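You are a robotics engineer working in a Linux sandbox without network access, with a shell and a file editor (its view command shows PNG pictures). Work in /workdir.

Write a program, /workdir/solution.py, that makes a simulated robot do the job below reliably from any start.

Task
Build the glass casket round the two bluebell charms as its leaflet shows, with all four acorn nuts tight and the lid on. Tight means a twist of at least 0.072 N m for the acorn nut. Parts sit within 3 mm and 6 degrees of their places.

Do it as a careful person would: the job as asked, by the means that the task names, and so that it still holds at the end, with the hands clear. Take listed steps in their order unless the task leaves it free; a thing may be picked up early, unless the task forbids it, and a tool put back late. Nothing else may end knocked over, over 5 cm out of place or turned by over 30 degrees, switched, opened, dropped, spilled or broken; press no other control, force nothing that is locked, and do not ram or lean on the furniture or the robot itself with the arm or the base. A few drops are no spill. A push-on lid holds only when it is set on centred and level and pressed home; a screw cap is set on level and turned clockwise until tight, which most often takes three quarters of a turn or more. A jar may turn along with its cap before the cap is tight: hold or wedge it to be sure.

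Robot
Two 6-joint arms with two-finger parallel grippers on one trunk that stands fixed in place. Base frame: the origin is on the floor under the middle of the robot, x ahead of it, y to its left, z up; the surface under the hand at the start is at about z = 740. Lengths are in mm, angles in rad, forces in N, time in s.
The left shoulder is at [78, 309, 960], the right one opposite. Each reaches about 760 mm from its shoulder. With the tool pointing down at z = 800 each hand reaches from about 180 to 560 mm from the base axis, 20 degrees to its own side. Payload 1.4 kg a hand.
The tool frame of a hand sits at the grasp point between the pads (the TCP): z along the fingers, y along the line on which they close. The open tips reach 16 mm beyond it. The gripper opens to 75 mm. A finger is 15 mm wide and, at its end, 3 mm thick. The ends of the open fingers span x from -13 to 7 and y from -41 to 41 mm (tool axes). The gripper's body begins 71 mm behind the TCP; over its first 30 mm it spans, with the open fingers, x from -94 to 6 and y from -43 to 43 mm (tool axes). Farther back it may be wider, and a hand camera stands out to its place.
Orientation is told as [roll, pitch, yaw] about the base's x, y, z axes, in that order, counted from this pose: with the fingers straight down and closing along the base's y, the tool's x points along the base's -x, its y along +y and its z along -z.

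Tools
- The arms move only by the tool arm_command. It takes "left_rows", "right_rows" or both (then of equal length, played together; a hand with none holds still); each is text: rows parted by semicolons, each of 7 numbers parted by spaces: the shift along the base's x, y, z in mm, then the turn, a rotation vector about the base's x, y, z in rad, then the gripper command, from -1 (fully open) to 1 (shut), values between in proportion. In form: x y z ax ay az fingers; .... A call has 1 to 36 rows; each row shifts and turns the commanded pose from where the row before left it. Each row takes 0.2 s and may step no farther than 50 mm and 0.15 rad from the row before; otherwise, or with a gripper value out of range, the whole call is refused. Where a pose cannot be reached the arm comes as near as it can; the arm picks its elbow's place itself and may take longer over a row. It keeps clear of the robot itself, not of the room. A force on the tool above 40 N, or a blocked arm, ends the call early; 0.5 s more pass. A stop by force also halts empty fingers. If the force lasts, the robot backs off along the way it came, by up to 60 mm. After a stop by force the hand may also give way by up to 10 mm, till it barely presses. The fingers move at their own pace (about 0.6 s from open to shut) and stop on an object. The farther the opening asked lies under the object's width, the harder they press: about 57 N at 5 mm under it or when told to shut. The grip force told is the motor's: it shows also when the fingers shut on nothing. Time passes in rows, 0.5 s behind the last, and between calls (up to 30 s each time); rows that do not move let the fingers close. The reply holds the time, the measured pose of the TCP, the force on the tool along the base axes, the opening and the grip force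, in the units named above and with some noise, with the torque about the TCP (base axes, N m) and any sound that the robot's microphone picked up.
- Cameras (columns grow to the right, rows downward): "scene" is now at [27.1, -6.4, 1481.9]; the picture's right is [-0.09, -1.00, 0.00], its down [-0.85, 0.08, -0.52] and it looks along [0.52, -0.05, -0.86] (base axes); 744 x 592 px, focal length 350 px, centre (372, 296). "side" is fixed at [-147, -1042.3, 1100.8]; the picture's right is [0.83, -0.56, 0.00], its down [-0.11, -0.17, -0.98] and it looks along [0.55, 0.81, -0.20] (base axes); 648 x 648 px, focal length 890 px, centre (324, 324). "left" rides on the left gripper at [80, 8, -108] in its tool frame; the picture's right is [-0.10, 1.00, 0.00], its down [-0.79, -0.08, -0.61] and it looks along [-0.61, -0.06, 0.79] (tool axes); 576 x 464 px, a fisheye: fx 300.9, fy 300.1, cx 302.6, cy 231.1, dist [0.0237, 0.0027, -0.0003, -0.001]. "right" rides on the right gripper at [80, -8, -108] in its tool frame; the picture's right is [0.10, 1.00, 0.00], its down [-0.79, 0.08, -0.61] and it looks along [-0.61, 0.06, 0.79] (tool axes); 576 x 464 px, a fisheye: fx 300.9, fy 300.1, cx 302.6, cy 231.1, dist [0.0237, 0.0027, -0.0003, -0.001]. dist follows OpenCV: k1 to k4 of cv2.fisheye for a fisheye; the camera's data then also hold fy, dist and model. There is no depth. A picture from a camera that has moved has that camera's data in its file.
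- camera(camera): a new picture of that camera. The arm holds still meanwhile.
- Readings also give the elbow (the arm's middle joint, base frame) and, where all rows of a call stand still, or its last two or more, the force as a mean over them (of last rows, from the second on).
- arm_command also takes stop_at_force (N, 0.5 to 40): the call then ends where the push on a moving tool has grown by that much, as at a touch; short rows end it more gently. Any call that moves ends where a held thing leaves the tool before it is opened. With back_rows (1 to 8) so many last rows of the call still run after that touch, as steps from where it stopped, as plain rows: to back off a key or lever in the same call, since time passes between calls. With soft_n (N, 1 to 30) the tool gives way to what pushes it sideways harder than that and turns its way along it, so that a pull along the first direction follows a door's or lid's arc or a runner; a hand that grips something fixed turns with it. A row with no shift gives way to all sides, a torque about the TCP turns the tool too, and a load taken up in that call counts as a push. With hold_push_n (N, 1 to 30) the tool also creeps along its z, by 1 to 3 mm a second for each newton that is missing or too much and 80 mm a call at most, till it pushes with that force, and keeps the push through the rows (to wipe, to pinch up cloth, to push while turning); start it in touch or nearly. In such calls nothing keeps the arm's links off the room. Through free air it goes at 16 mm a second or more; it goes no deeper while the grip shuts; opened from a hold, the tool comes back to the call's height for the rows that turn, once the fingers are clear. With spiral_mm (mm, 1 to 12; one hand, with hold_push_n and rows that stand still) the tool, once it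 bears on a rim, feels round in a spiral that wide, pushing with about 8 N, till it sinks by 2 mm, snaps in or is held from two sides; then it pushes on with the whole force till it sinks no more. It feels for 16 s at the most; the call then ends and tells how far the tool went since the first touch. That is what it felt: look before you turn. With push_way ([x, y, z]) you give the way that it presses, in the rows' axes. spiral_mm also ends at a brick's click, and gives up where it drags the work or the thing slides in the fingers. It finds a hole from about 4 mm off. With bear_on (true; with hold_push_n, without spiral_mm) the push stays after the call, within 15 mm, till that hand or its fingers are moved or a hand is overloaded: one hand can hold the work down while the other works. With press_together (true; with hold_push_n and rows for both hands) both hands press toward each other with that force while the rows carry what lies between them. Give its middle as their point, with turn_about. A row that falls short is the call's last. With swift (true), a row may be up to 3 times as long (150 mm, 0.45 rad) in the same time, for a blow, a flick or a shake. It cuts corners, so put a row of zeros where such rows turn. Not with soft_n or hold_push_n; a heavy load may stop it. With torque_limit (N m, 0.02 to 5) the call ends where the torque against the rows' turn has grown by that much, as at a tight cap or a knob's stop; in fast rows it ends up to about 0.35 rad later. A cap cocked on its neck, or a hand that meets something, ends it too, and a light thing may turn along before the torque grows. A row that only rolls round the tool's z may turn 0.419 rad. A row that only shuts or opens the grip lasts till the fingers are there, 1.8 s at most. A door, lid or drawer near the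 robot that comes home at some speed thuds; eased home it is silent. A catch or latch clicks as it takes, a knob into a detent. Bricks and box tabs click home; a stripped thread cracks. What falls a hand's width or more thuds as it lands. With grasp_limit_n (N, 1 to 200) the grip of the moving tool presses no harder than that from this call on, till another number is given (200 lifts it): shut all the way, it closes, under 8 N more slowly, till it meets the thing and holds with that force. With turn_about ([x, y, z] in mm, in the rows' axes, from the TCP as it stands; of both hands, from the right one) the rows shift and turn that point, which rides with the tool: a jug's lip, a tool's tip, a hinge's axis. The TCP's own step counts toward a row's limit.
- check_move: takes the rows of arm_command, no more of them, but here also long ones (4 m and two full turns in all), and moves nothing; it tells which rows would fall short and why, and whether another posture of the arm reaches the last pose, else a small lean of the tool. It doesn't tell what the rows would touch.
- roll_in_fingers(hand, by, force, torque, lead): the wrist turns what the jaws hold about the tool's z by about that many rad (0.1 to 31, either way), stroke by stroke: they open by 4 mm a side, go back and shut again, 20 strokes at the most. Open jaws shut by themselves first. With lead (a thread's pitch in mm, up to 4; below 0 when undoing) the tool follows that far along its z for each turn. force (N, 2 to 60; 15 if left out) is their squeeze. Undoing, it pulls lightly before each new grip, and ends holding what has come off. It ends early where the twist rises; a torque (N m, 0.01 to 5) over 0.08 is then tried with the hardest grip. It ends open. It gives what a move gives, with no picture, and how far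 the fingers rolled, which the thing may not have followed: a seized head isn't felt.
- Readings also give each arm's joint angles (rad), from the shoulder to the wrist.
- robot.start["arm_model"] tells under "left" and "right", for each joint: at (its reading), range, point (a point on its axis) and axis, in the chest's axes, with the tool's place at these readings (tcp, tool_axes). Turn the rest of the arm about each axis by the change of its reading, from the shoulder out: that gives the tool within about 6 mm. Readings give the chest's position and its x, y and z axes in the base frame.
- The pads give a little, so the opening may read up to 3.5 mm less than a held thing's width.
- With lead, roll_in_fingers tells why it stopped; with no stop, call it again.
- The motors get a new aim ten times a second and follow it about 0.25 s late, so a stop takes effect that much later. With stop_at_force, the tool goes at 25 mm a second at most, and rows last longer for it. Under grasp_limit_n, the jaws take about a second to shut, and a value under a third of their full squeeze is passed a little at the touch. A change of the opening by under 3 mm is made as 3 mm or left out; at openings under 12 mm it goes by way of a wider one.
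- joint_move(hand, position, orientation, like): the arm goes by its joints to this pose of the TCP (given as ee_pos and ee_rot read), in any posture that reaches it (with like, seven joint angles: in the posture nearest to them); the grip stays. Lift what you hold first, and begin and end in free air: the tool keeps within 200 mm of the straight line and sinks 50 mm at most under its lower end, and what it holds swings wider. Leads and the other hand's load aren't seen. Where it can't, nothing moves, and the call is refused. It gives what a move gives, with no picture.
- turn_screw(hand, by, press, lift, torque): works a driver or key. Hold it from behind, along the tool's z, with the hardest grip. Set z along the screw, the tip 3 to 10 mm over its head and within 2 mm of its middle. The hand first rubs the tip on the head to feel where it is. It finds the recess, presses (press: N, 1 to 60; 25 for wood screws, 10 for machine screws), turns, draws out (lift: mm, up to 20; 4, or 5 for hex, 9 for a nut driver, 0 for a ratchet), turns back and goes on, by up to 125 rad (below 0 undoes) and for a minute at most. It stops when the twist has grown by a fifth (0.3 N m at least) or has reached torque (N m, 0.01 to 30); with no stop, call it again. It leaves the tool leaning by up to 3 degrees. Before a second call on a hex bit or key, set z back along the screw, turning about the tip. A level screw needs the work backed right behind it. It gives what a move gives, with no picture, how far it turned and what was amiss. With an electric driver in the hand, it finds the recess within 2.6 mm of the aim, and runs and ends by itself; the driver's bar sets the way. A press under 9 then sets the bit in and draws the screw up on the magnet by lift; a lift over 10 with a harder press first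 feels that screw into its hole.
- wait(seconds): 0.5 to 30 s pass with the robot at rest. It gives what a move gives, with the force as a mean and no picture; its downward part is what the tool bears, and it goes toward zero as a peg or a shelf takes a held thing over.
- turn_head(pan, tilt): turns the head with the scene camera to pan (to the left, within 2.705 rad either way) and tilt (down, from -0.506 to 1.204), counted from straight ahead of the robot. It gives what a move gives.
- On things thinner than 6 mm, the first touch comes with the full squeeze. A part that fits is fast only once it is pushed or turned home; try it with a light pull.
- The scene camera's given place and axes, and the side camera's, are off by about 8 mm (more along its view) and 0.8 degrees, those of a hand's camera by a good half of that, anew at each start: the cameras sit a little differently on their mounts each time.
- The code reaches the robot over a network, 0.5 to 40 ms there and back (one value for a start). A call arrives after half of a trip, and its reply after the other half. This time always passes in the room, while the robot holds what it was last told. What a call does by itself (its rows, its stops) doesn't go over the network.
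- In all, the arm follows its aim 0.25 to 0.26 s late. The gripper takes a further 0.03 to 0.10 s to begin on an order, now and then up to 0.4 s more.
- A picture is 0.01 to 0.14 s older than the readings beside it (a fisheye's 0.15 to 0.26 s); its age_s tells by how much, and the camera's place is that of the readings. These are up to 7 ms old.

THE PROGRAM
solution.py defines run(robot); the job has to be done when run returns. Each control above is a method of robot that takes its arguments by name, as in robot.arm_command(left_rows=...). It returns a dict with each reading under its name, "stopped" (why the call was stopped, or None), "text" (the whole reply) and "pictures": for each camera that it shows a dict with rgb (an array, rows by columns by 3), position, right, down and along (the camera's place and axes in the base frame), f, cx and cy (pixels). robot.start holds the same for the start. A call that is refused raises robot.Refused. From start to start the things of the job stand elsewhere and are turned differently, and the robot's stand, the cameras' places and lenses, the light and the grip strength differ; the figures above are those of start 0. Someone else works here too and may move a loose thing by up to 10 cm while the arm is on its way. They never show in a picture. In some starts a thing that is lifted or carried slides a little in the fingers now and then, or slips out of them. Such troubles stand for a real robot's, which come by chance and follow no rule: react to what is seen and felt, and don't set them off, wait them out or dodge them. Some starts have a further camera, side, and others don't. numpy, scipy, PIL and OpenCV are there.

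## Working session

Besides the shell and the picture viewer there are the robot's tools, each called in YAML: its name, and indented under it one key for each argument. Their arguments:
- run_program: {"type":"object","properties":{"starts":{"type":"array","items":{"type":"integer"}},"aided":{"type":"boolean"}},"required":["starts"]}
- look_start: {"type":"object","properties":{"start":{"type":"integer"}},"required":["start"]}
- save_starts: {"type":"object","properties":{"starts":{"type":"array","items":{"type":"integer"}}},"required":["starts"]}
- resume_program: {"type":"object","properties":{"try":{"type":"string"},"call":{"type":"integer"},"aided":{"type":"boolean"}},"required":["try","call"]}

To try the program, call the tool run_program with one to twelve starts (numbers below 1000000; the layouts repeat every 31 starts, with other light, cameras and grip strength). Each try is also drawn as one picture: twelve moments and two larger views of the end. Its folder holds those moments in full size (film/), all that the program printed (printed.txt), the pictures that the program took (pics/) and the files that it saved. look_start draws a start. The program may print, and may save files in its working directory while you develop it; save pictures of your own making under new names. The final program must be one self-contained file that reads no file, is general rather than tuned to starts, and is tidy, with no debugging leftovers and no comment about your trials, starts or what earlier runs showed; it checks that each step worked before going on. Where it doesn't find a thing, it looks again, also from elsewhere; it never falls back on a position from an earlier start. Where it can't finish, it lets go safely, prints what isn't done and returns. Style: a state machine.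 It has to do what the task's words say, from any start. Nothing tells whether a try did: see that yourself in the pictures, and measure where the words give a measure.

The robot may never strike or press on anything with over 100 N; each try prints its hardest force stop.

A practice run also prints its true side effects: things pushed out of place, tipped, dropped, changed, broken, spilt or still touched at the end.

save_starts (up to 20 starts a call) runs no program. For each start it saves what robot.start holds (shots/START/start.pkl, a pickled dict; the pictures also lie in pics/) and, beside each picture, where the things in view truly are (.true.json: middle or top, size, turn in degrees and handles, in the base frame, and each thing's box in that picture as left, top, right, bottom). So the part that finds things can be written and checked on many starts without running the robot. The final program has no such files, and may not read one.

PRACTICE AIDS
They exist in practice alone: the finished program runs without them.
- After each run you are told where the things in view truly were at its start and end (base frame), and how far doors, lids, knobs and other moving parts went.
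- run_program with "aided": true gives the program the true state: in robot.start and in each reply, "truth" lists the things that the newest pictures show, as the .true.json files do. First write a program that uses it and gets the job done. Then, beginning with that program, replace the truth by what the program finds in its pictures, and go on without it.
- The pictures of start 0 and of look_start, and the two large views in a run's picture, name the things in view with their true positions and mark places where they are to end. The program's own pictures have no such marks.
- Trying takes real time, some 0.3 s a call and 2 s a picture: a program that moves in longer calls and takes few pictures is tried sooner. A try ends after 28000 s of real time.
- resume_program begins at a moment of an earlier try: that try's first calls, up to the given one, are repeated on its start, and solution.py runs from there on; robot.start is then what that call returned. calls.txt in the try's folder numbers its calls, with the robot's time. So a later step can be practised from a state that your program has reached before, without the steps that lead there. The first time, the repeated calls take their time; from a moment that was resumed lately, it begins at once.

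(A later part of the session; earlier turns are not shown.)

```bash
cd /workdir; cat src/f_sight.py src/f_small.py src/g_survey.py
```

```text
# ---------------------------------------------------------------- finding the large parts again

def in_sight(view, thing, share=0.55, within=300):
    eye = apply(inv(thing.pose), view.pose[:3, 3])
    return norm(eye) < within and len(edge_pixels(view, thing.shape, thing.pose)[0]) > share * len(thing.shape.edges(eye)[0])


RESTING = (20, 20, 0.2, 0.002, 0.002, 0.15)


PLATES = ("base", "cushion", "rack", "rim board", "nut board")


def rest_level(T):
    return TABLE + RIM_REST * (T[2, 3] > TABLE + 8)


def rests(kind, T):
    """Whether a large part at that pose stands level on the table, or the rim on its board."""
    return slant(T) < 3 * DEG and abs(T[2, 3] - (rest_level(T) if kind == "rim" else TABLE)) < 6


def chart_of(scene, view, but=(), margin=3, plates=False):
    """The chart of a picture, with the things in `but` left out, or all of them but their flat tops."""
    bodies = [body for thing in but if thing.kind != "wall" for body in thing.bodies(plates and thing.kind in PLATES)]
    return Chart(view.without(*bodies, margin=margin), GRID[scene.free_around(GRID) > 15])


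def sight(rig, view, thing, span=12, least=0.3, within=0, turn=0.25):
    """Fits a part that stands level on the table or its board, and learns from it. Tells whether it was found.

    With `within`, the part is first sought by its colours that far around.
    """
    shape, held, guess = thing.shape, view.arm.held, thing.pose
    clear = view if held is None else view.without(held.corners())
    if within:
        rough = chart_of(rig.scene, clear).locate(paint_of(thing), guess, within, turn)
        say('   rough', thing.kind, rough.score, dif(guess, rough.pose))
        if rough.score < 0.25:
            return False
        guess = rough.pose
    fit = search(clear, shape, guess, span)
    if fit.score < least or slant(fit.pose) > 12 * DEG or rig.calibrated and not rests(thing.kind, fit.pose):
        return False
    thing.anchor = rig.learn(view, fit, rest_level(guess), thing.anchor)
    for other in rig.scene.things:
        if other.anchor is not None:
            other.put(flat(*rig.anchors[other.anchor]))
    clear.pose = view.pose
    thing.put(levelled(refine([clear], shape, fit.pose, RESTING, 3, thing.pose).pose))
    return True


def register(view, thing, span=8):
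    """Takes the camera's pose from a large part in the picture, however that stands. Tells how far it had been off."""
    held = view.arm.held
    fit = search(view if held is None else view.without(held.corners()), thing.shape, thing.pose, span)
    if fit.score < 0.25:
        raise Lost(thing)
    view.pose = thing.pose @ inv(fit.pose) @ view.pose
    return fit.pose


def fit_fallen(scene, view, thing, place):
    """A large part near that place, level or leaning on other things."""
    chart, tilts = chart_of(scene, view), np.arange(-36, 37, 12) * DEG
    rough = [chart.locate(paint_of(thing), flat(*place[:2], TABLE + z, 0), 110, np.pi / 2) for z in range(0, 61, 12)]
    starts = [fit.pose @ shift(z=6) @ pose(rz(turn) @ rot((a, b, 0))) @ shift(z=-6) for fit in sorted(rough, key=lambda fit: -fit.score)[:3]
              for a, b, turn in itertools.product(tilts, tilts, (-0.12, 0, 0.12))]
    fits = [refine([view], thing.shape, T) for T in slide(view, thing.shape, starts, 22)[:25]]
    return best(fit for fit in fits if fit.pose[2, 3] > TABLE - 6 and fit.count > 50)


CALIBRATION_VIEWS = ((0, 0.3, 0, 130), (-0.9, 0.1, 0.2, 110), (-1.8, 0, -0.2, 90), (-0.7, 0.7, 0, 80), (0, -0.4, 0.1, 80),
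                     (0.6, 0.6, -0.1, 90), (1.8, 0.1, 0.2, 90), (1.0, -0.3, -0.2, 80), (0, 0, 0, 70))


def calibrate(rig, arm, things):
    """Looks at known parts from many sides, to learn the arm's errors and its camera's seat."""
    things = sorted(things, key=lambda thing: arm.distance(thing.place))
    views = []
    for k, (turn, tilt, lean, distance) in enumerate(CALIBRATION_VIEWS):
        target = things[0] if tilt < 0 else things[k % len(things)]
        arm.travel(arm.viewpoint(target.place + (0, 0, 15), turn, tilt, lean, distance + 40 * (k < 2)))
        views.append(arm.look())
        if k == 1:
            arm.find_mount(views)
        for view in views if k == 1 else views[-1:] if k > 1 else ():
            for thing in things:
                view.pose = arm.true(view.q, view.slack) @ arm.mount
                if in_sight(view, thing):
                    sight(rig, view, thing, 15, within=70 * (k < 3 or thing.anchor is None))
    arm.find_mount(views)


# ---------------------------------------------------------------- finding charms and nuts from close by

def span_of(view, place, mm):
    return int(mm * view.focal[0] / norm(place - view.pose[:3, 3])) + 2


def levels_at(scene, place, margin):
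    """The heights at which a small thing may lie there: on the table, on the nuts' board, or either."""
    if (abs(apply(inv(scene.one("base").pose), place)[:2]) < (55, 35)).all():
        return [TABLE + FLOOR + RECESS_FLOOR + 1]
    local = [abs(apply(inv(board.pose), place)[:2]) - board.solids[0, 1, :2] for board in scene.all("nut board")]
    outside = min((side.max() for side in local), default=0)
    return [TABLE] * bool(outside > -margin) + [TABLE + BOARD] * bool(outside < margin)


def bail_merit(view, T):
    """How well the picture shows a dark bail where a charm at pose T would have it."""
    points, uv, _, normal = edge_pixels(view, SHAPES["bail"], T)
    if len(points) < 4:
        return 0.0
    core = np.c_[np.minimum(points[:, 0], BAIL[0]), 0 * points[:, 0], points[:, 2]]
    inside, outside = (view.sample(view.pixel(apply(T, core + (points - core) * k))[None])[0] for k in (0.45, 1.7))
    darker = np.log((outside[:, 1:].sum(1) + 8) / (inside[:, 1:].sum(1) + 8))
    return np.clip(darker, -0.2, 0.45).sum() / 20


def fit_charm(views, place, levels, spread=15):
    """A charm lying near that place, level or leaning on something. The last view counts most."""
    views = [view.lit(place) for view in views]
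    view, disc = views[-1], SHAPES["disc"]
    guesses = [flat(*place[:2], z, 0) for z in levels]
    level = best(refine([view], disc, T, RESTING, 4) for T in slide(view, disc, guesses, span_of(view, place, spread), True))
    if level.pose is None:
        return level
    middle, leaning = apply(level.pose, (0, 0, 5)), []
    for a in np.arange(8) * np.pi / 4:
        start = pose(rot(rz(a)[:, 0] * 20 * DEG), view.on_level(view.pixel(middle), TABLE + 11)) @ shift(z=-5)
        leaning.append(refine(views, disc, start, (20, 20, 1, 0.1, 0.1, 0.01), 6))
    leaning = best(fit for fit in leaning if 6 * DEG < slant(fit.pose) < 40 * DEG)
    rival = np.mean([refine([v], disc, level.pose, RESTING, 4).score for v in views])
    fit, free = (leaning, (20, 20, 0.2, 0.004, 0.004, 0.1)) if leaning.score > rival + 0.02 else (level, RESTING)
    turns = [fit.pose @ pose(rz(a)) for a in np.arange(0, 360, 3) * DEG]
    merits = [np.mean([bail_merit(v, T) for v in views]) for T in turns]
    fit = refine([view], SHAPES["charm"], turns[np.argmax(merits)], free, 3)
    fit.bail = max(merits)
    return fit


def lying(place, yaw, level):
    """Pose of a nut that lies with its middle at that place and its dome toward yaw."""
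    return pose(rz(yaw) @ ry(np.pi / 2), (*place[:2], level + 6.45)) @ shift(z=-NUT_MIDDLE)


NUT_MIDDLE = 7.0


def outline_match(view, T, span):
    """Slides a nut's outline over the brass in the picture. Gives the match and the shift in pixels."""
    outline = cv2.convexHull(view.pixel(apply(T, SHAPES["nut"].skin)).astype(np.float32))[:, 0]
    corner, size = np.floor(outline.min(0)) - 4, np.ptp(outline, axis=0).astype(int) + 10
    fine = np.zeros(4 * size[::-1], np.uint8)
    cv2.fillConvexPoly(fine, np.round(((outline - corner + 0.5) * 4 - 0.5) * 8).astype(np.int32), 255, shift=3)
    inside = cv2.resize(fine, size, interpolation=cv2.INTER_AREA).astype(np.float32) / 255
    around = cv2.dilate(inside, cv2.getStructuringElement(cv2.MORPH_ELLIPSE, (7, 7))) - inside
    grid = np.dstack(np.meshgrid(*(corner[i] - span + np.arange(size[i] + 2 * span) for i in (0, 1))))
    yellow, shown = view.sample(grid)[..., 0], view.shows(grid)
    full = max(np.sort((yellow * shown).ravel())[-int(0.35 * inside.sum()) - 1], 34)
    brass = np.clip((yellow / full - 0.62) / 0.22, -1, 1) * shown
    match = cv2.matchTemplate(brass.astype(np.float32), inside - 0.7 * around, cv2.TM_CCORR) / (inside + 0.7 * around).sum()
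    away = norm(np.indices(match.shape) - span, axis=0) / span
    y, x = np.unravel_index((match - 0.1 * away ** 2 - (away > 1)).argmax(), match.shape)
    return match[y, x], np.array([x, y]) - span


def hole_merit(view, T):
    """Where the flat end of a nut at pose T faces the camera: whether its dark hole is there."""
    facing = np.clip((unit(T[:3, 3] - view.pose[:3, 3]) @ T[:3, 2] - 0.1) / 0.3, 0, 1)
    spots = [(x, y, 0.8) for x in (-1, 0, 1) for y in (-1, 0, 1)] + list(SHAPES["nut"].skin[40:160:4] * (0.6, 0.6, 1))
    light = view.sample(view.pixel(apply(T, spots))[None])[0].sum(1)
    return facing * np.clip((0.55 - np.sort(light[:9])[2] / (np.percentile(light[9:], 75) + 1)) / 0.2, -1, 1)


def fit_nut(views, place, levels, spread=15):
    """A nut lying or standing near that place, in a few views. The last one gives the pose."""
    brass, fits = [view.brass() for view in views], []
    for level in levels:
        for T in [flat(*place[:2], level, 0)] + [lying(place, yaw, level) for yaw in np.arange(16) * np.pi / 8]:
            middle, poses, score = apply(T, (0, 0, NUT_MIDDLE)), [], 0
            for view, yellow in zip(views, brass):
                match, move = outline_match(yellow, T, span_of(view, middle, spread))
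                poses.append(shift(*(view.on_level(view.pixel(middle) + move, middle[2]) - middle)) @ T)
                score += (match + 0.1 * hole_merit(view, poses[-1])) / len(views)
            fits.append((score, poses))
    finer = []
    for score, poses in sorted(fits, key=lambda fit: -fit[0])[:6]:
        free = (20, 20, 0.02, 0.002, 0.002, 0.002 if slant(poses[0]) < 0.5 else 0.12)
        parts = [refine([view], SHAPES["nut"], T, free, 3) for view, T in zip(brass, poses)]
        score += np.mean([part.score + 0.1 * hole_merit(view, part.pose) for view, part in zip(views, parts)])
        apart = between(parts[0].pose @ shift(z=NUT_MIDDLE), parts[-1].pose @ shift(z=NUT_MIDDLE))
        finer.append(Fit(parts[-1].pose, score - 0.03 * max(norm(apart[:3]) - 2, 0) - 0.3 * max(abs(apart[5]) - 0.1, 0)))
    return best(finer)


# ---------------------------------------------------------------- knowing where everything is

LARGE = ("base", "cushion", "rack", "rim", "lid")
SMALL = {"charm": 2, "nut": 4}
HEAD_VIEWS = ((0, 0.95), (-0.4, 1.05), (0.4, 1.05), (0, 0.7))
LEAST_SCORE = {"charm": 0.27, "nut": 0.8}


class Surveyor(Rig):
    """Finds the large things with the head's camera, and the small ones with those of the hands."""

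    def __init__(self, robot):
        super().__init__(robot)
        self.head_error = np.eye(4)

    @property
    def base(self):
        return self.scene.one("base")

    def carrier(self, thing):
        return next((other for other in self.scene.things if thing in other.parts), None)

    def nearest_arm(self, place):
        return min(self.arms, key=lambda arm: arm.distance(place))

    def head_view(self, pan, tilt):
        for arm in self.arms:
            if not arm.parked:
                arm.park()
        self.call("turn_head", pan=pan, tilt=tilt)
        view = View(self.robot.camera(camera="scene")["pictures"]["scene"])
        view.pose = self.head_error @ view.pose
        return view

    def take_stock(self):
        for angles in HEAD_VIEWS:
            found = lay_out(self.head_view(*angles))
            missing = [kind for kind in LARGE if not found.all(kind)]
            if not missing:
                self.scene.things, self.scene.outline = found.things, found.outline
                return
        raise Trouble("not found: " + ", ".join(missing))

    def calibrate_arms(self):
        """Calibrates both arms, and brings what only the head has seen into line with what they saw."""
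        large = self.scene.all(*LARGE)
        surveyed = {thing: thing.pose for thing in self.scene.things}
        outline = np.c_[self.scene.outline, np.zeros(len(self.scene.outline))]
        for arm in self.arms:
            calibrate(self, arm, [self.base] + sorted(set(large) - {self.base}, key=lambda thing: arm.distance(thing.place))[:2])
            seen = [thing for thing in large if thing.anchor is not None]
            if len(seen) < 2:
                raise Trouble("the %s hand's camera does not find the parts" % arm.name)
            change = rigid_match(np.array([surveyed[thing][:3, 3] for thing in seen]), np.array([thing.place for thing in seen]))
            for thing in self.scene.things:
                if thing.anchor is None and thing.kind != "slab" and self.carrier(thing) is None:
                    thing.put(change @ surveyed[thing])
            self.scene.outline = apply(change, outline)[:, :2].astype(np.float32)
        self.head_error = change @ self.head_error
        self.scene.one("rim board").put(shift(z=TABLE - self.scene.one("rim").place[2]) @ self.scene.one("rim").pose)

    def review(self, angles=HEAD_VIEWS[0], radius=150):
        """Finds anew, with the head's camera, the large things that have been moved. Gives the picture."""
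        view, held = self.head_view(*angles), [arm.held for arm in self.arms]
        for thing in self.scene.all(*LARGE):
            if thing in held or self.carrier(thing) is not None:
                continue
            others = [other for other in self.scene.things if other not in (thing, *thing.parts)
                      and other.kind not in (*SMALL, "rim board")]
            chart, paint = chart_of(self.scene, view, others, 0), paint_of(thing)
            here, fit = chart.locate(paint, thing.pose, 12, 0.08), chart.locate(paint, thing.pose, radius, np.pi / 2)
            say('   review', thing.kind, here.score, fit.score, dif(thing.pose, fit.pose))
            if fit.score > max(here.score + 0.12, 0.4):
                thing.put(fit.pose)
                thing.anchor = None
                if thing.kind == "rim" and norm((thing.place - self.scene.one("rim board").place)[:2]) > 40:
                    thing.put(chart.locate(paint, shift(z=TABLE - thing.place[2]) @ thing.pose, 20, 0.1).pose)
        return view

    def overviews(self, arm):
        """Poses from which a hand's camera looks down on the table."""
        poses = [hand_pose(shoulder(arm.side) + rz(azimuth) @ (r, 0, z), azimuth + turn, tilt)
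                 for azimuth in np.arange(-40, 81, 15) * DEG * -arm.side for r in (240, 330, 420, 510) for z in (-40, 60)
                 for turn in (0, 1.3, -1.3) for tilt in (0, 0.3)]
        return [T for T in poses if arm.spare(T) > SPARE and T[0, 3] > 200 and arm.room(T) > 30]

    def is_new(self, kind, place, but=None, share=1.0):
        return all(norm((thing.middle - place)[:2]) > share * (14, 26, 30)[(thing.kind, kind).count("charm")]
                   for thing in self.scene.all(*SMALL) if thing is not but)

    def strangers(self, view, but=None, close=True):
        """Nuts and charms in a picture that are not known yet, as (kind, place); and the view that was searched."""
        low = self.scene.all(*SMALL, "nut board")
        chart = chart_of(self.scene, view, [thing for thing in self.scene.things if thing not in low], 3 if close else 1)
        for board in self.scene.all("nut board") if close else ():
            fit = refine([chart.view.showing(40 * chart.tints["table"])], board.shape, board.pose, (3, 3, 0.01, 1e-4, 1e-4, 0.01), 4)
            board.pose = fit.pose if fit.score > 0.3 else board.pose
        return [(kind, place) for _, kind, place in chart.small_things(close) if abs(place[1]) < 560
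                and self.scene.free_around(place[None], low)[0] > 1 and self.is_new(kind, place, but)], chart.view

    def missing(self):
        return [kind for kind, count in SMALL.items() for _ in range(count - len(self.scene.all(kind)))]

    def search_table(self, centre):
        """Looks over the table, first near that place, until all charms and nuts are known."""
        found, blanks = self.strangers(self.review(), close=False)[0], []
        spots = GRID[self.scene.free_around(GRID, self.scene.all(*SMALL, "nut board")) > 4]
        weight = 1 / (1 + (norm(spots - centre[:2], axis=1) / 150) ** 2)
        poses = [(arm, T) for arm in self.arms if arm.held is None for T in self.overviews(arm)]

        def overlooked(view, margin):
            return np.all([overlooks(view, spots + margin * corner) for corner in CORNERS], axis=0)

        def gain(arm, T):
            arm.open_view.pose = T @ arm.mount
            return weight[overlooked(arm.open_view, 8)].sum() * (0.6 if arm.parked else 1)

        for k in range(14):
            say('overview', k, [(k, p[:2].round()) for k, p in found])
            for kind, place in found:
                fresh = self.is_new(kind, place) and sum(norm(place - blank) < 20 for blank in blanks) < 2
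                if self.missing() and fresh and not self.take_in(kind, place):
                    blanks.append(place)
            if not self.missing():
                return
            if k == 6:
                found = self.strangers(self.review(HEAD_VIEWS[1]), close=False)[0]
                continue
            arm, T = poses.pop(np.argmax([gain(*entry) for entry in poses]))
            arm.grip = -1.0
            arm.travel(T)
            found, view = self.strangers(arm.look())
            weight[overlooked(arm.open_view, 8)] *= 0.3
            weight[overlooked(view, 14)] *= 0.1
        raise Trouble("not found: a " + " and a ".join(self.missing()))

    def take_in(self, kind, place):
        """Studies what may be a charm or nut, and keeps it if it is one."""
        thing = self.scene.add(kind, flat(*place[:2], levels_at(self.scene, place, 0.1)[-1], 0))
        try:
            self.study(thing, SMALL)
        except Lost:
            self.scene.things.remove(thing)
            return False
        kin = [other for other in self.scene.all(thing.kind) if other is not thing]
        if len(kin) == SMALL[thing.kind]:
            # One too many: one of the others has been moved since it was seen.
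            loose = [other for other in kin if self.carrier(other) is None]
            self.scene.things.remove(min(loose or [thing], key=lambda other: norm(other.place - thing.place)))
        return True

    def study(self, thing, kinds=()):
        """Looks at a charm or nut from two sides, to tell how it lies and which of the kinds it is."""
        views, free = [], [arm for arm in self.arms if arm.held is None]
        for turn in (0.7, -0.9):
            _, T, arm = min(((*arm.overlook(thing.middle, turn), arm) for arm in free),
                            key=lambda way: way[0] + 0.1 * way[2].distance(thing.middle) + 1000 * bool(views and way[2] is not views[0].arm))
            if T is None:
                raise Lost(thing, "cannot be looked at")
            arm.grip = -1.0
            arm.travel(T)
            views.append(arm.look())
            place, spread = thing.middle, 8
            if len(views) == 1 or not thing.studied:
                near = [other for _, other in self.strangers(views[-1], thing)[0] if norm(other - place) < 45]
                place, spread = min(near, key=lambda other: norm(other - thing.middle), default=place), 18
            thing.studied, hope = False, 0
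            for kind in kinds or [thing.kind]:
                fit = (fit_nut if kind == "nut" else fit_charm)(views, place, levels_at(self.scene, place, spread + 6), spread)
                say('   study', arm.name[0], kind, fit.score, fit.pose is not None and show(fit.pose), place[:2].round())
                hope = max(hope, fit.score / LEAST_SCORE[kind])
                if fit.score > LEAST_SCORE[kind] and self.is_new(kind, fit.pose[:3, 3], thing, 0.6):
                    thing.become(kind, fit.pose)
                    thing.studied = True
                    break
            if hope < 0.5:
                break
        if not thing.studied:
            raise Lost(thing)
```

```bash
cd /workdir; cat src/j_nuts.py src/k_builder.py
```

```text
# ---------------------------------------------------------------- the acorn nuts

NUT_SEAT, THREAD, LEAD = POST_TOP + RIM_THICK, 4.4, 0.7
NUT_GRIPS = upright_nut_grips([0])
RIM_BARS = [(x, y) for x in (-25, 0, 25) for y in (-37.5, 37.5)] + [(x, y) for x in (-57.5, 57.5) for y in (-8, 8)]
SPINNING_GRIP, TIGHTENING_GRIP, TIGHT = 11, 40, 0.13


def stood_up(grip, spots):
    """Poses in which a lying nut, held with this grip, can be let go to stand: upright, or so nearly that it rights itself."""
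    for lean in np.arange(0, 21, 5) * DEG:
        T = pose(ry(lean * np.sign(grip.pose[0, 2])), (0, 0, 6.2 * np.sin(lean)))
        if apply(T @ grip.pose, BULK_POINTS)[:, 2].min() > 9:
            for (spot, cost), yaw in itertools.product(spots, np.arange(18) * np.pi / 9):
                yield flat(*spot, TABLE, yaw) @ T, cost + 20 * lean


class Fastener(Gatherer):
    """Stands the nuts up, starts them on their studs, runs them down and tightens them."""

    def stud_place(self, stud):
        return apply(self.base.pose, (*stud, NUT_SEAT))

    def stud_arm(self, stud):
        return self.nearest_arm(self.stud_place(stud))

    def on_stud(self, stud, yaw, height=0.0):
        """Pose of a hand that holds a nut that high over the rim."""
        return flat(*self.stud_place(stud) + height * UP, yaw) @ NUT_GRIPS[0].pose

    def stroke_range(self, arm, stud):
        """The hand's yaws, in clockwise order, through the longest stroke that it can make round a stud."""
        yaws = arm.azimuth(self.stud_place(stud)) + np.arange(120, -121, -7.5) * DEG
        fine = [min(arm.spare(self.on_stud(stud, yaw, z)) for z in (-7, 25)) > 10 for yaw in yaws]
        runs = [[yaw for yaw, _ in run] for good, run in itertools.groupby(zip(yaws, fine), lambda entry: entry[1]) if good]
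        if max(map(len, runs), default=0) < 6:
            raise Trouble("a stud is out of reach")
        return max(runs, key=len)

    def uprighting(self, nut, arms):
        """A plan that stands a lying nut where one of the arms can take it from straight above."""
        ways = [(0, arm, grip) for arm in arms for grip in NUT_GRIPS[::2]]
        spots = [(spot, cost + onward_cost(ways, flat(*spot, TABLE, 0))) for spot, cost in self.spots(nut, 12, arms)]
        choices = [grip for grip in lying_nut_grips() if abs(grip.skew) < 0.01 and grip.pointing > 0.4]
        return plan(self, nut, lambda grip: stood_up(grip, spots), choices)

    def plan_nut(self, nut, stud):
        """A plan that takes a nut upright to a stud, after standing it up and bringing it near as needed."""
        arm = self.stud_arm(stud)
        start = self.on_stud(stud, self.stroke_range(arm, stud)[0])
        for k in range(7):
            if not nut.studied:
                self.study(nut)
            if slant(nut.pose) < 0.5:
                chosen = plan(self, nut, lambda grip: [(start @ inv(grip.pose), 0)], NUT_GRIPS, [arm])
                if chosen is not None and chosen.cost < 25 + 5 * k:
                    return chosen
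                staging = None
            else:
                staging = self.uprighting(nut, [arm]) or self.uprighting(nut, self.arms)
            staging = staging or plan(self, nut, self.resting_poses(nut, arms=[arm])) or plan(self, nut, self.resting_poses(nut))
            if staging is None:
                self.free(nut)
            else:
                self.shift_to(nut, staging)
        raise Trouble("a nut does not come to stand within reach")

    def turn(self, arm, stud, yaws, height, **options):
        return arm.send([forward(arm.side, arm.motors(self.on_stud(stud, yaw, height))) for yaw in yaws], **options)

    def twist_felt(self, arm):
        return self.reply[arm.name + "_wrist_torque"][2]

    def start_nut(self, arm, stud):
        """Sets the held nut on its stud and gives it the first stroke. Lets go only where it is seen to sit on the stud."""
        nut, yaws = arm.held, self.stroke_range(arm, stud)
        for _ in range(3):
            seat = inv(self.base.pose) @ self.on_stud(stud, yaws[0]) @ arm.hold
            seat[:3, 3] = (*stud, NUT_SEAT)
            goal = self.line_up(arm, seat, THREAD + 3.5, 0.5)
            self.base.anchor = None
            say('   on stud', press_down(arm, shift(z=THREAD) @ goal, 0, beyond=2), dif(goal, arm.pose))
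            self.turn(arm, stud, yaws, THREAD - 7)
            view = arm.look()
            self.check_hold(arm, view)
            if not sight(self, view, self.base, 12, 0.25):
                raise Lost(self.base)
            miss = (arm.pose @ arm.hold)[:3, 3] - self.stud_place(stud)
            say('   started', miss, self.twist_felt(arm) if 0 else '')
            if norm(miss[:2]) < 2.2 and miss[2] < THREAD + 2.5:
                nut.turned, arm.held = yaws[0] - yaws[-1], None
                self.base.parts[nut] = flat(*stud, NUT_SEAT, 0)
                self.lift_off(arm, stud, yaws[-1])
                return
            arm.rise(20, 6)
        raise Trouble("a nut does not go on its stud")

    def lift_off(self, arm, stud, yaw):
        arm.grip = 1 - NUT_GRIPS[0].opening / 37.5
        self.turn(arm, stud, [yaw], 0, hold=3)
        self.turn(arm, stud, [yaw], 25, hold=0)

    def nut_height(self, arm, nut):
        """Looks how far a nut on its stud stands above the rim."""
        view, self.base.anchor = arm.look(), None
        before = self.base.pose
        if not sight(self, view, self.base, 12, 0.25) and not sight(self, view, self.base, within=60, turn=0.8):
            raise Lost(self.base)
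        heights = np.arange(-1.5, 7, 0.5)
        matches = [outline_match(view.brass(), shift(z=z) @ nut.pose, 2)[0] for z in heights]
        fit = refine([view.brass()], nut.shape, shift(z=heights[np.argmax(matches)]) @ nut.pose, (0.2, 0.2, 2, 0.002, 0.002, 0.002), 3)
        say('   nut height', round(max(matches), 2), heights[np.argmax(matches)], fit.score, (fit.pose[:3, 3] - nut.place), 'base', dif(before, self.base.pose), 'turned', nut.turned / DEG)
        return fit.pose[2, 3] - nut.place[2]

    def regrip(self, arm, nut, stud, yaw, force):
        """From just above a nut on its stud, looks, comes down and shuts the hand on it."""
        self.nut_height(arm, nut)
        height = max(THREAD - LEAD * nut.turned / (2 * np.pi), 0) * 0.5 + 1
        arm.glide(self.on_stud(stud, yaw, height + 2), hold=1)
        arm.settle(self.on_stud(stud, yaw, height), (1.5, 1.5, 1.2), 1.0 * DEG, 3)
        if not 9 < arm.shut(force) < 16:
            self.lift_off(arm, stud, yaw)
            raise Lost(nut, "is not on its stud")
        return height

    def run_down(self, nut, stud):
        """Spins a started nut down to the rim, with a grip that slips before the casket would turn along."""
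        arm = self.stud_arm(stud)
        arm.grip = 1 - NUT_GRIPS[0].opening / 37.5
        while nut.turned < 2 * np.pi * THREAD / LEAD:
            yaws = self.stroke_range(arm, stud)
            arm.travel(self.on_stud(stud, yaws[0], 25))
            height = self.regrip(arm, nut, stud, yaws[0], SPINNING_GRIP)
            self.turn(arm, stud, yaws, height - 7)
            say('   stroke', self.twist_felt(arm), arm.gap, arm.force)
            nut.turned += yaws[0] - yaws[-1]
            self.lift_off(arm, stud, yaws[-1])

    def plan_steadying(self, arm, stud):
        """A short stroke, and a pose in which the other hand's shut fingers bear on the rim well away from it."""
        helper, yaws, poses = self.other(arm), self.stroke_range(arm, stud), []
        strokes = [yaws[i:i + 9] for i in range(0, max(len(yaws) - 8, 1), 2)]
        swept = [cKDTree(np.vstack([placed(arm.side, self.on_stud(stud, yaw, z), BULK_POINTS) for yaw in stroke[::4] for z in (0, 25)]))
                 for stroke in strokes]
        for (x, y), yaw, lean in itertools.product(RIM_BARS, np.arange(24) * np.pi / 12, np.arange(-50, 51, 10) * DEG):
            T = hand_pose((0, 0, 0), heading(self.base.pose) + yaw, 0, lean)
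            tips = apply(T, [(1, side, 16.5) for side in (-2.5, 2.5)])
            T[:3, 3] = self.stud_place((x, y)) - tips[tips[:, 2].argmin()]
            if norm(stud - (x, y)) > 90 and T[:2, 2] @ unit((self.stud_place(stud) - T[:3, 3])[:2]) > 0.3:
                askew = abs(np.cos(yaw) if abs(y) > 30 else np.sin(yaw))
                poses.append((reach_cost(helper, T) + 5 * askew + max(120 - norm(stud - (x, y)), 0) / 4, T))
        chosen, least = None, np.inf
        for cost, T in sorted(poses, key=lambda entry: entry[0]):
            if cost >= least:
                break
            apart = [tree.query(placed(helper.side, T, BULK_POINTS))[0].min() for tree in swept]
            cost += max(110 - max(apart), 0) / 3 + room_cost(helper, T, 0, self.scene.one("rim"))
            if max(apart) > 40 and cost < least:
                chosen, least = (strokes[np.argmax(apart)], inv(self.base.pose) @ T), cost
                info = (chosen[1][:2, 3].round(), round(slant(T @ pose(DOWN)) / DEG), round(max(apart)), round(least))
        if chosen is None:
            raise Trouble("no way to steady the casket")
        say('   steady', info)
        return chosen

    def tighten(self, nut, stud):
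        """Turns a nut in small steps until it is felt to be tight, while the other hand holds the casket down."""
        arm = self.stud_arm(stud)
        helper, (yaws, bearing) = self.other(arm), self.plan_steadying(arm, stud)
        arm.grip, helper.grip = 1 - NUT_GRIPS[0].opening / 37.5, 1.0
        arm.travel(self.on_stud(stud, yaws[0], 25))
        arm.busy = helper.busy = True
        helper.travel(above(helper, self.base.pose @ bearing, 40))
        if not sight(self, helper.look(), self.base, 12, 0.25):
            say('   helper sees no base')
        helper.settle(shift(z=10) @ self.base.pose @ bearing, (1.5, 1.5, 3), 1.5 * DEG, 4)
        self.base.anchor = None
        miss = press_down(helper, self.base.pose @ bearing, 3, beyond=4)
        say('   helper', miss, dif(self.base.pose @ bearing, helper.pose), helper.force)
        if abs(miss) > 3.5:
            raise Trouble("the %s hand misses the rim" % helper.name)
        for _ in range(40):
            height, felt = self.regrip(arm, nut, stud, yaws[0], TIGHTENING_GRIP), []
            for yaw in yaws:
                self.turn(arm, stud, [yaw], height - 5)
                felt.append(self.twist_felt(arm))
                if len(felt) > 2 and min(felt[-2:]) > TIGHT:
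                    break
            say('   felt', felt, arm.gap)
            self.lift_off(arm, stud, yaw)
            if min(felt[-2:]) > TIGHT:
                helper.rise(40)
                arm.busy = helper.busy = False
                return
            self.turn(arm, stud, yaws[::-1], 25)
        raise Trouble("a nut does not get tight")


# ---------------------------------------------------------------- the job

CUSHION_SEATS = [flat(0, 0, FLOOR, turn) for turn in HALVES]
SLOTS = {"long pane": [flat(0, y, FLOOR, 0) for y in (37, -37)], "short pane": [flat(x, 0, FLOOR, np.pi / 2) for x in (57, -57)]}
RIM_SEATS = [flat(0, 0, POST_TOP, turn) for turn in HALVES]
LID_SEATS = [flat(0, 0, POST_TOP, turn) for turn in HALVES]
FOOTPRINT = np.array(patch(65, 45, 4, 16))
SETBACKS = 6


class Builder(Fastener):
    """The states. Each does one piece of the job, checks it, and names the state that follows."""

    def __init__(self, robot):
        super().__init__(robot)
        self.seated, self.nuts, self.tight, self.rack_home = [], {}, set(), None
        self.setbacks, self.lost, self.interrupted = 0, [], None

    def step(self, state):
        try:
            return getattr(self, state)()
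        except (Trouble, self.robot.Refused) as trouble:
            print("%s: %s" % (state, trouble))
            if isinstance(trouble, Lost):
                self.lost.append(trouble.thing)
            if state != "recover":
                self.interrupted = state
            self.setbacks += 1
            return None if state == "give_up" else "recover" if self.setbacks <= SETBACKS else "give_up"

    def unseated(self, *kinds):
        return [thing for thing in self.scene.all(*kinds) if thing not in self.seated]

    def survey(self):
        self.take_stock()
        self.calibrate_arms()
        self.rack_home = self.scene.one("rack").pose
        return "find_parts"

    def find_parts(self):
        if self.missing():
            self.search_table((self.scene.all("nut board") + [self.base])[0].place)
        return "place_base"

    def choose_site(self):
        """A place for the casket where an upright hand reaches each stud, and the panes' and the rim's arms reach well."""
        loose, rack = self.scene.all("cushion", "lid", *SMALL), self.scene.one("rack")
        pane_arm, rim_arm = self.nearest_arm(rack.place), self.nearest_arm(self.scene.one("rim").place)
        sites, marks = [], np.c_[np.vstack([STUDS, (0, 37), (0, -37), (57, 0), (-57, 0)]), np.zeros(8)]
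        for x, y, yaw in itertools.product(range(280, 471, 10), range(-160, 161, 10), np.arange(12) * np.pi / 12):
            T = flat(x, y, TABLE, yaw)
            points = apply(T, marks)[:, :2]
            studs = np.min([norm(points[:4] - shoulder(side)[:2], axis=1) for side in (1, -1)], axis=0)
            slots = norm(points[4:] - shoulder(pane_arm.side)[:2], axis=1)
            over = np.r_[studs - 415, (slots - 450) * 0.6, (rim_arm.distance((x, y)) - 470) * 0.6, 285 - points[:4, 0]]
            if studs.max() < 462:
                sites.append(((np.maximum(over, 0) ** 2).sum() / 150, T))
        chosen, least = None, np.inf
        for cost, T in sorted(sites, key=lambda site: site[0]):
            if cost >= least:
                break
            points = apply(T, FOOTPRINT)
            edge = self.scene.inside(points).min()
            room = self.scene.clearance(points, [self.base, *loose], table=False)
            if min(edge, room) > 4:
                cost += max(20 - edge, 0) / 2 + max(25 - room, 0) / 3 + max(60 - rack.distance(points).min(), 0) / 6
                cost += sum(4 for thing in loose if thing.distance(points).min() < 20)
                chosen, least = (T, cost) if cost < least else (chosen, least)
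        if chosen is None:
            raise Trouble("no room to build the casket")
        say('site', show(chosen), least)
        return Thing("base", chosen)

    def place_base(self):
        self.site = self.site or self.choose_site()
        miss = between(self.base.pose, self.site.pose)
        if norm(miss[:2]) < 10 and abs(wrap(miss[5], np.pi)) < 0.12:
            self.site = None
            return "fit_cushion"
        points = apply(self.site.pose, FOOTPRINT)
        in_the_way = [thing for thing in self.scene.all("cushion", "lid", *SMALL) if thing.distance(points).min() < 20]
        if in_the_way:
            self.put_aside(in_the_way[0])
            return "place_base"
        chosen = plan(self, self.base, [(self.site.pose @ pose(rz(turn)), 0) for turn in HALVES])
        if chosen is None:
            self.free(self.base)
            return "place_base"
        self.shift_to(self.base, chosen)
        self.look_again(chosen.arm, self.base)
        return "place_base"

    def seat_of(self, chosen):
        return inv(self.base.pose) @ chosen.target

    def leave(self, arm, seat, opening, within):
        """Lets go of a part in the casket; it counts as seated if it is seen within those bounds of its seat."""
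        thing = arm.held
        miss = self.leave_in_casket(arm, seat, opening)
        if (np.array([norm(miss[:2]), abs(miss[2]), norm(miss[3:5]) / DEG, abs(miss[5]) / DEG]) > within).any():
            self.base.parts[thing] = inv(self.base.pose) @ thing.pose
            raise Trouble("the %s is not in its place" % thing.kind)
        self.seated.append(thing)

    def fit_cushion(self):
        for cushion in self.unseated("cushion"):
            chosen = self.plan_for(cushion, CUSHION_SEATS)
            seat, arm = self.seat_of(chosen), self.fetch(cushion, chosen)
            self.lay_in(arm, seat, 0.6)
            self.leave(arm, seat, 66, (2, 2, 3, 3))
        return "fit_charms"

    def fit_charms(self):
        """Both bails point the same way, across the casket."""
        charms = self.unseated("charm")
        if not charms:
            return "fit_panes"
        seats = [flat(x, -0.7 * way, FLOOR + RECESS_FLOOR, way * np.pi / 2) for x in (RECESS, -RECESS) for way in (1, -1)]
        for other in self.scene.all("charm"):
            taken = self.base.parts.get(other)
            if other in self.seated:
                seats = [seat for seat in seats if seat[0, 3] * taken[0, 3] < 0 < seat[1, 0] * taken[1, 0]]
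        charm = min(charms, key=lambda charm: (charm not in self.base.parts, pick_cost(self, charm)))
        chosen = self.plan_for(charm, seats)
        seat, arm = self.seat_of(chosen), self.fetch(charm, chosen)
        self.lay_in(arm, seat, 0.7)
        self.leave(arm, seat, 40, (2.4, 2.4, 5, 4.5))
        return "fit_charms"

    def fit_panes(self):
        rack, panes = self.scene.one("rack"), self.unseated(*SLOTS)
        if not panes:
            return "return_rack"
        taken = [self.base.parts[pane][:3, 3] for pane in self.scene.all(*SLOTS) if pane in self.seated]
        plans = [(plan(self, pane, [(self.base.pose @ slot @ pose(rz(turn)), 0) for slot in SLOTS[pane.kind] for turn in HALVES
                                    if all(norm(slot[:3, 3] - place) > 5 for place in taken)]), pane)
                 for pane in [pane for pane in panes if pane in self.base.parts] or panes]
        chosen, pane = min(plans, key=lambda entry: np.inf if entry[0] is None else entry[0].cost)
        if chosen is None or chosen.cost > 30 and pane in rack.parts:
            sliding = self.plan_rack() if pane in rack.parts else None
            if sliding is not None or chosen is None:
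                self.slide_rack(sliding)
                return "fit_panes"
        seat, arm = self.seat_of(chosen), self.fetch(pane, chosen)
        self.insert(arm, seat, POST_TOP - FLOOR, 0.5)
        self.leave(arm, seat, 12, (2.5, 2.5, 4, 4))
        return "fit_panes"

    def return_rack(self):
        away = between(self.rack_home, self.scene.one("rack").pose)
        chosen = self.plan_rack_home() if norm(away[:2]) > 38 or abs(away[5]) > 22 * DEG else None
        if chosen is None:
            return "gather_nuts"
        self.slide_rack(chosen)
        return "return_rack"

    def gather_nuts(self):
        """Brings far nuts near while the rim is still there to rake with."""
        for nut in self.unseated("nut") if self.unseated("rim") else ():
            if pick_cost(self, nut) > 12:
                if not nut.studied:
                    self.study(nut)
                chosen = self.uprighting(nut, self.arms) or plan(self, nut, self.resting_poses(nut))
                if chosen is None or chosen.cost > 40:
                    self.free(nut)
                else:
                    self.shift_to(nut, chosen)
                    self.study(nut)
                return "gather_nuts"
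        return "fit_rim"

    def fit_rim(self):
        for rim in self.unseated("rim"):
            chosen = self.plan_for(rim, RIM_SEATS)
            seat, arm = self.seat_of(chosen), self.fetch(rim, chosen)
            self.insert(arm, seat, STUD_TOP - POST_TOP, 0.6)
            self.leave(arm, seat, 24, (2, 2, 2.5, 2))
        return "fit_nuts"

    def fit_nuts(self):
        for k, nut in self.nuts.items():
            self.run_down(nut, STUDS[k])
        free = [k for k in range(4) if k not in self.nuts]
        if not free:
            return "tighten_nuts"
        k, nut = min(itertools.product(free, self.unseated("nut")),
                     key=lambda pair: self.stud_arm(STUDS[pair[0]]).distance(pair[1].middle))
        self.start_nut(self.fetch(nut, self.plan_nut(nut, STUDS[k])), STUDS[k])
        self.nuts[k] = nut
        self.seated.append(nut)
        return "fit_nuts"

    def tighten_nuts(self):
        for k in (0, 2, 1, 3):
            if self.nuts[k] not in self.tight:
                self.tighten(self.nuts[k], STUDS[k])
                self.tight.add(self.nuts[k])
        return "fit_lid"

    def fit_lid(self):
        for lid in self.unseated("lid"):
            chosen = self.plan_for(lid, LID_SEATS)
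            seat, arm = self.seat_of(chosen), self.fetch(lid, chosen)
            goal = self.line_up(arm, seat, 9, 0.5)
            say('lid', press_down(arm, goal, 3), dif(goal, arm.pose), arm.force)
            say('lid', press_down(arm, goal, 15, follow=False), dif(goal, arm.pose), arm.force)
            self.leave(arm, seat, 34, (2, 8, 3, 3))
        return "finish"

    def finish(self):
        for arm in self.arms:
            arm.grip = -1.0
            arm.park()
        return None

    def clear_hands(self):
        for arm in self.arms:
            if arm.busy or arm.room(arm.pose) < 10:
                if arm.held is None and arm.gap > 3:
                    arm.open_to(max(arm.gap, 26))
                arm.rise(40)
            arm.busy = False
        for arm in self.arms:
            if arm.held is not None:
                self.put_back(arm)

    def recover(self):
        """Gets the hands free and clear, and finds again what was lost."""
        self.clear_hands()
        while self.lost:
            thing = self.lost.pop()
            if thing.kind not in SMALL:
                self.review(radius=250)
            elif thing in self.scene.things:
                self.scene.things.remove(thing)
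                self.base.parts.pop(thing, None)
                self.nuts = {k: nut for k, nut in self.nuts.items() if nut is not thing}
                self.search_table(thing.middle)
        if self.interrupted != "survey" and self.missing():
            self.search_table(self.base.place)
        return "fit_nuts" if self.interrupted == "tighten_nuts" else self.interrupted

    def give_up(self):
        lacking = [thing.kind for thing in self.unseated("cushion", "charm", *SLOTS, "rim", "nut", "lid")] + self.missing()
        print("Not done. Not in place: %s. Nuts tight: %d of 4." % (", ".join(lacking) or "nothing", len(self.tight)))
        self.clear_hands()
        return self.finish()


def run(robot):
    builder, state = Builder(robot), "survey"
    while state is not None:
        state = builder.step(state)
```

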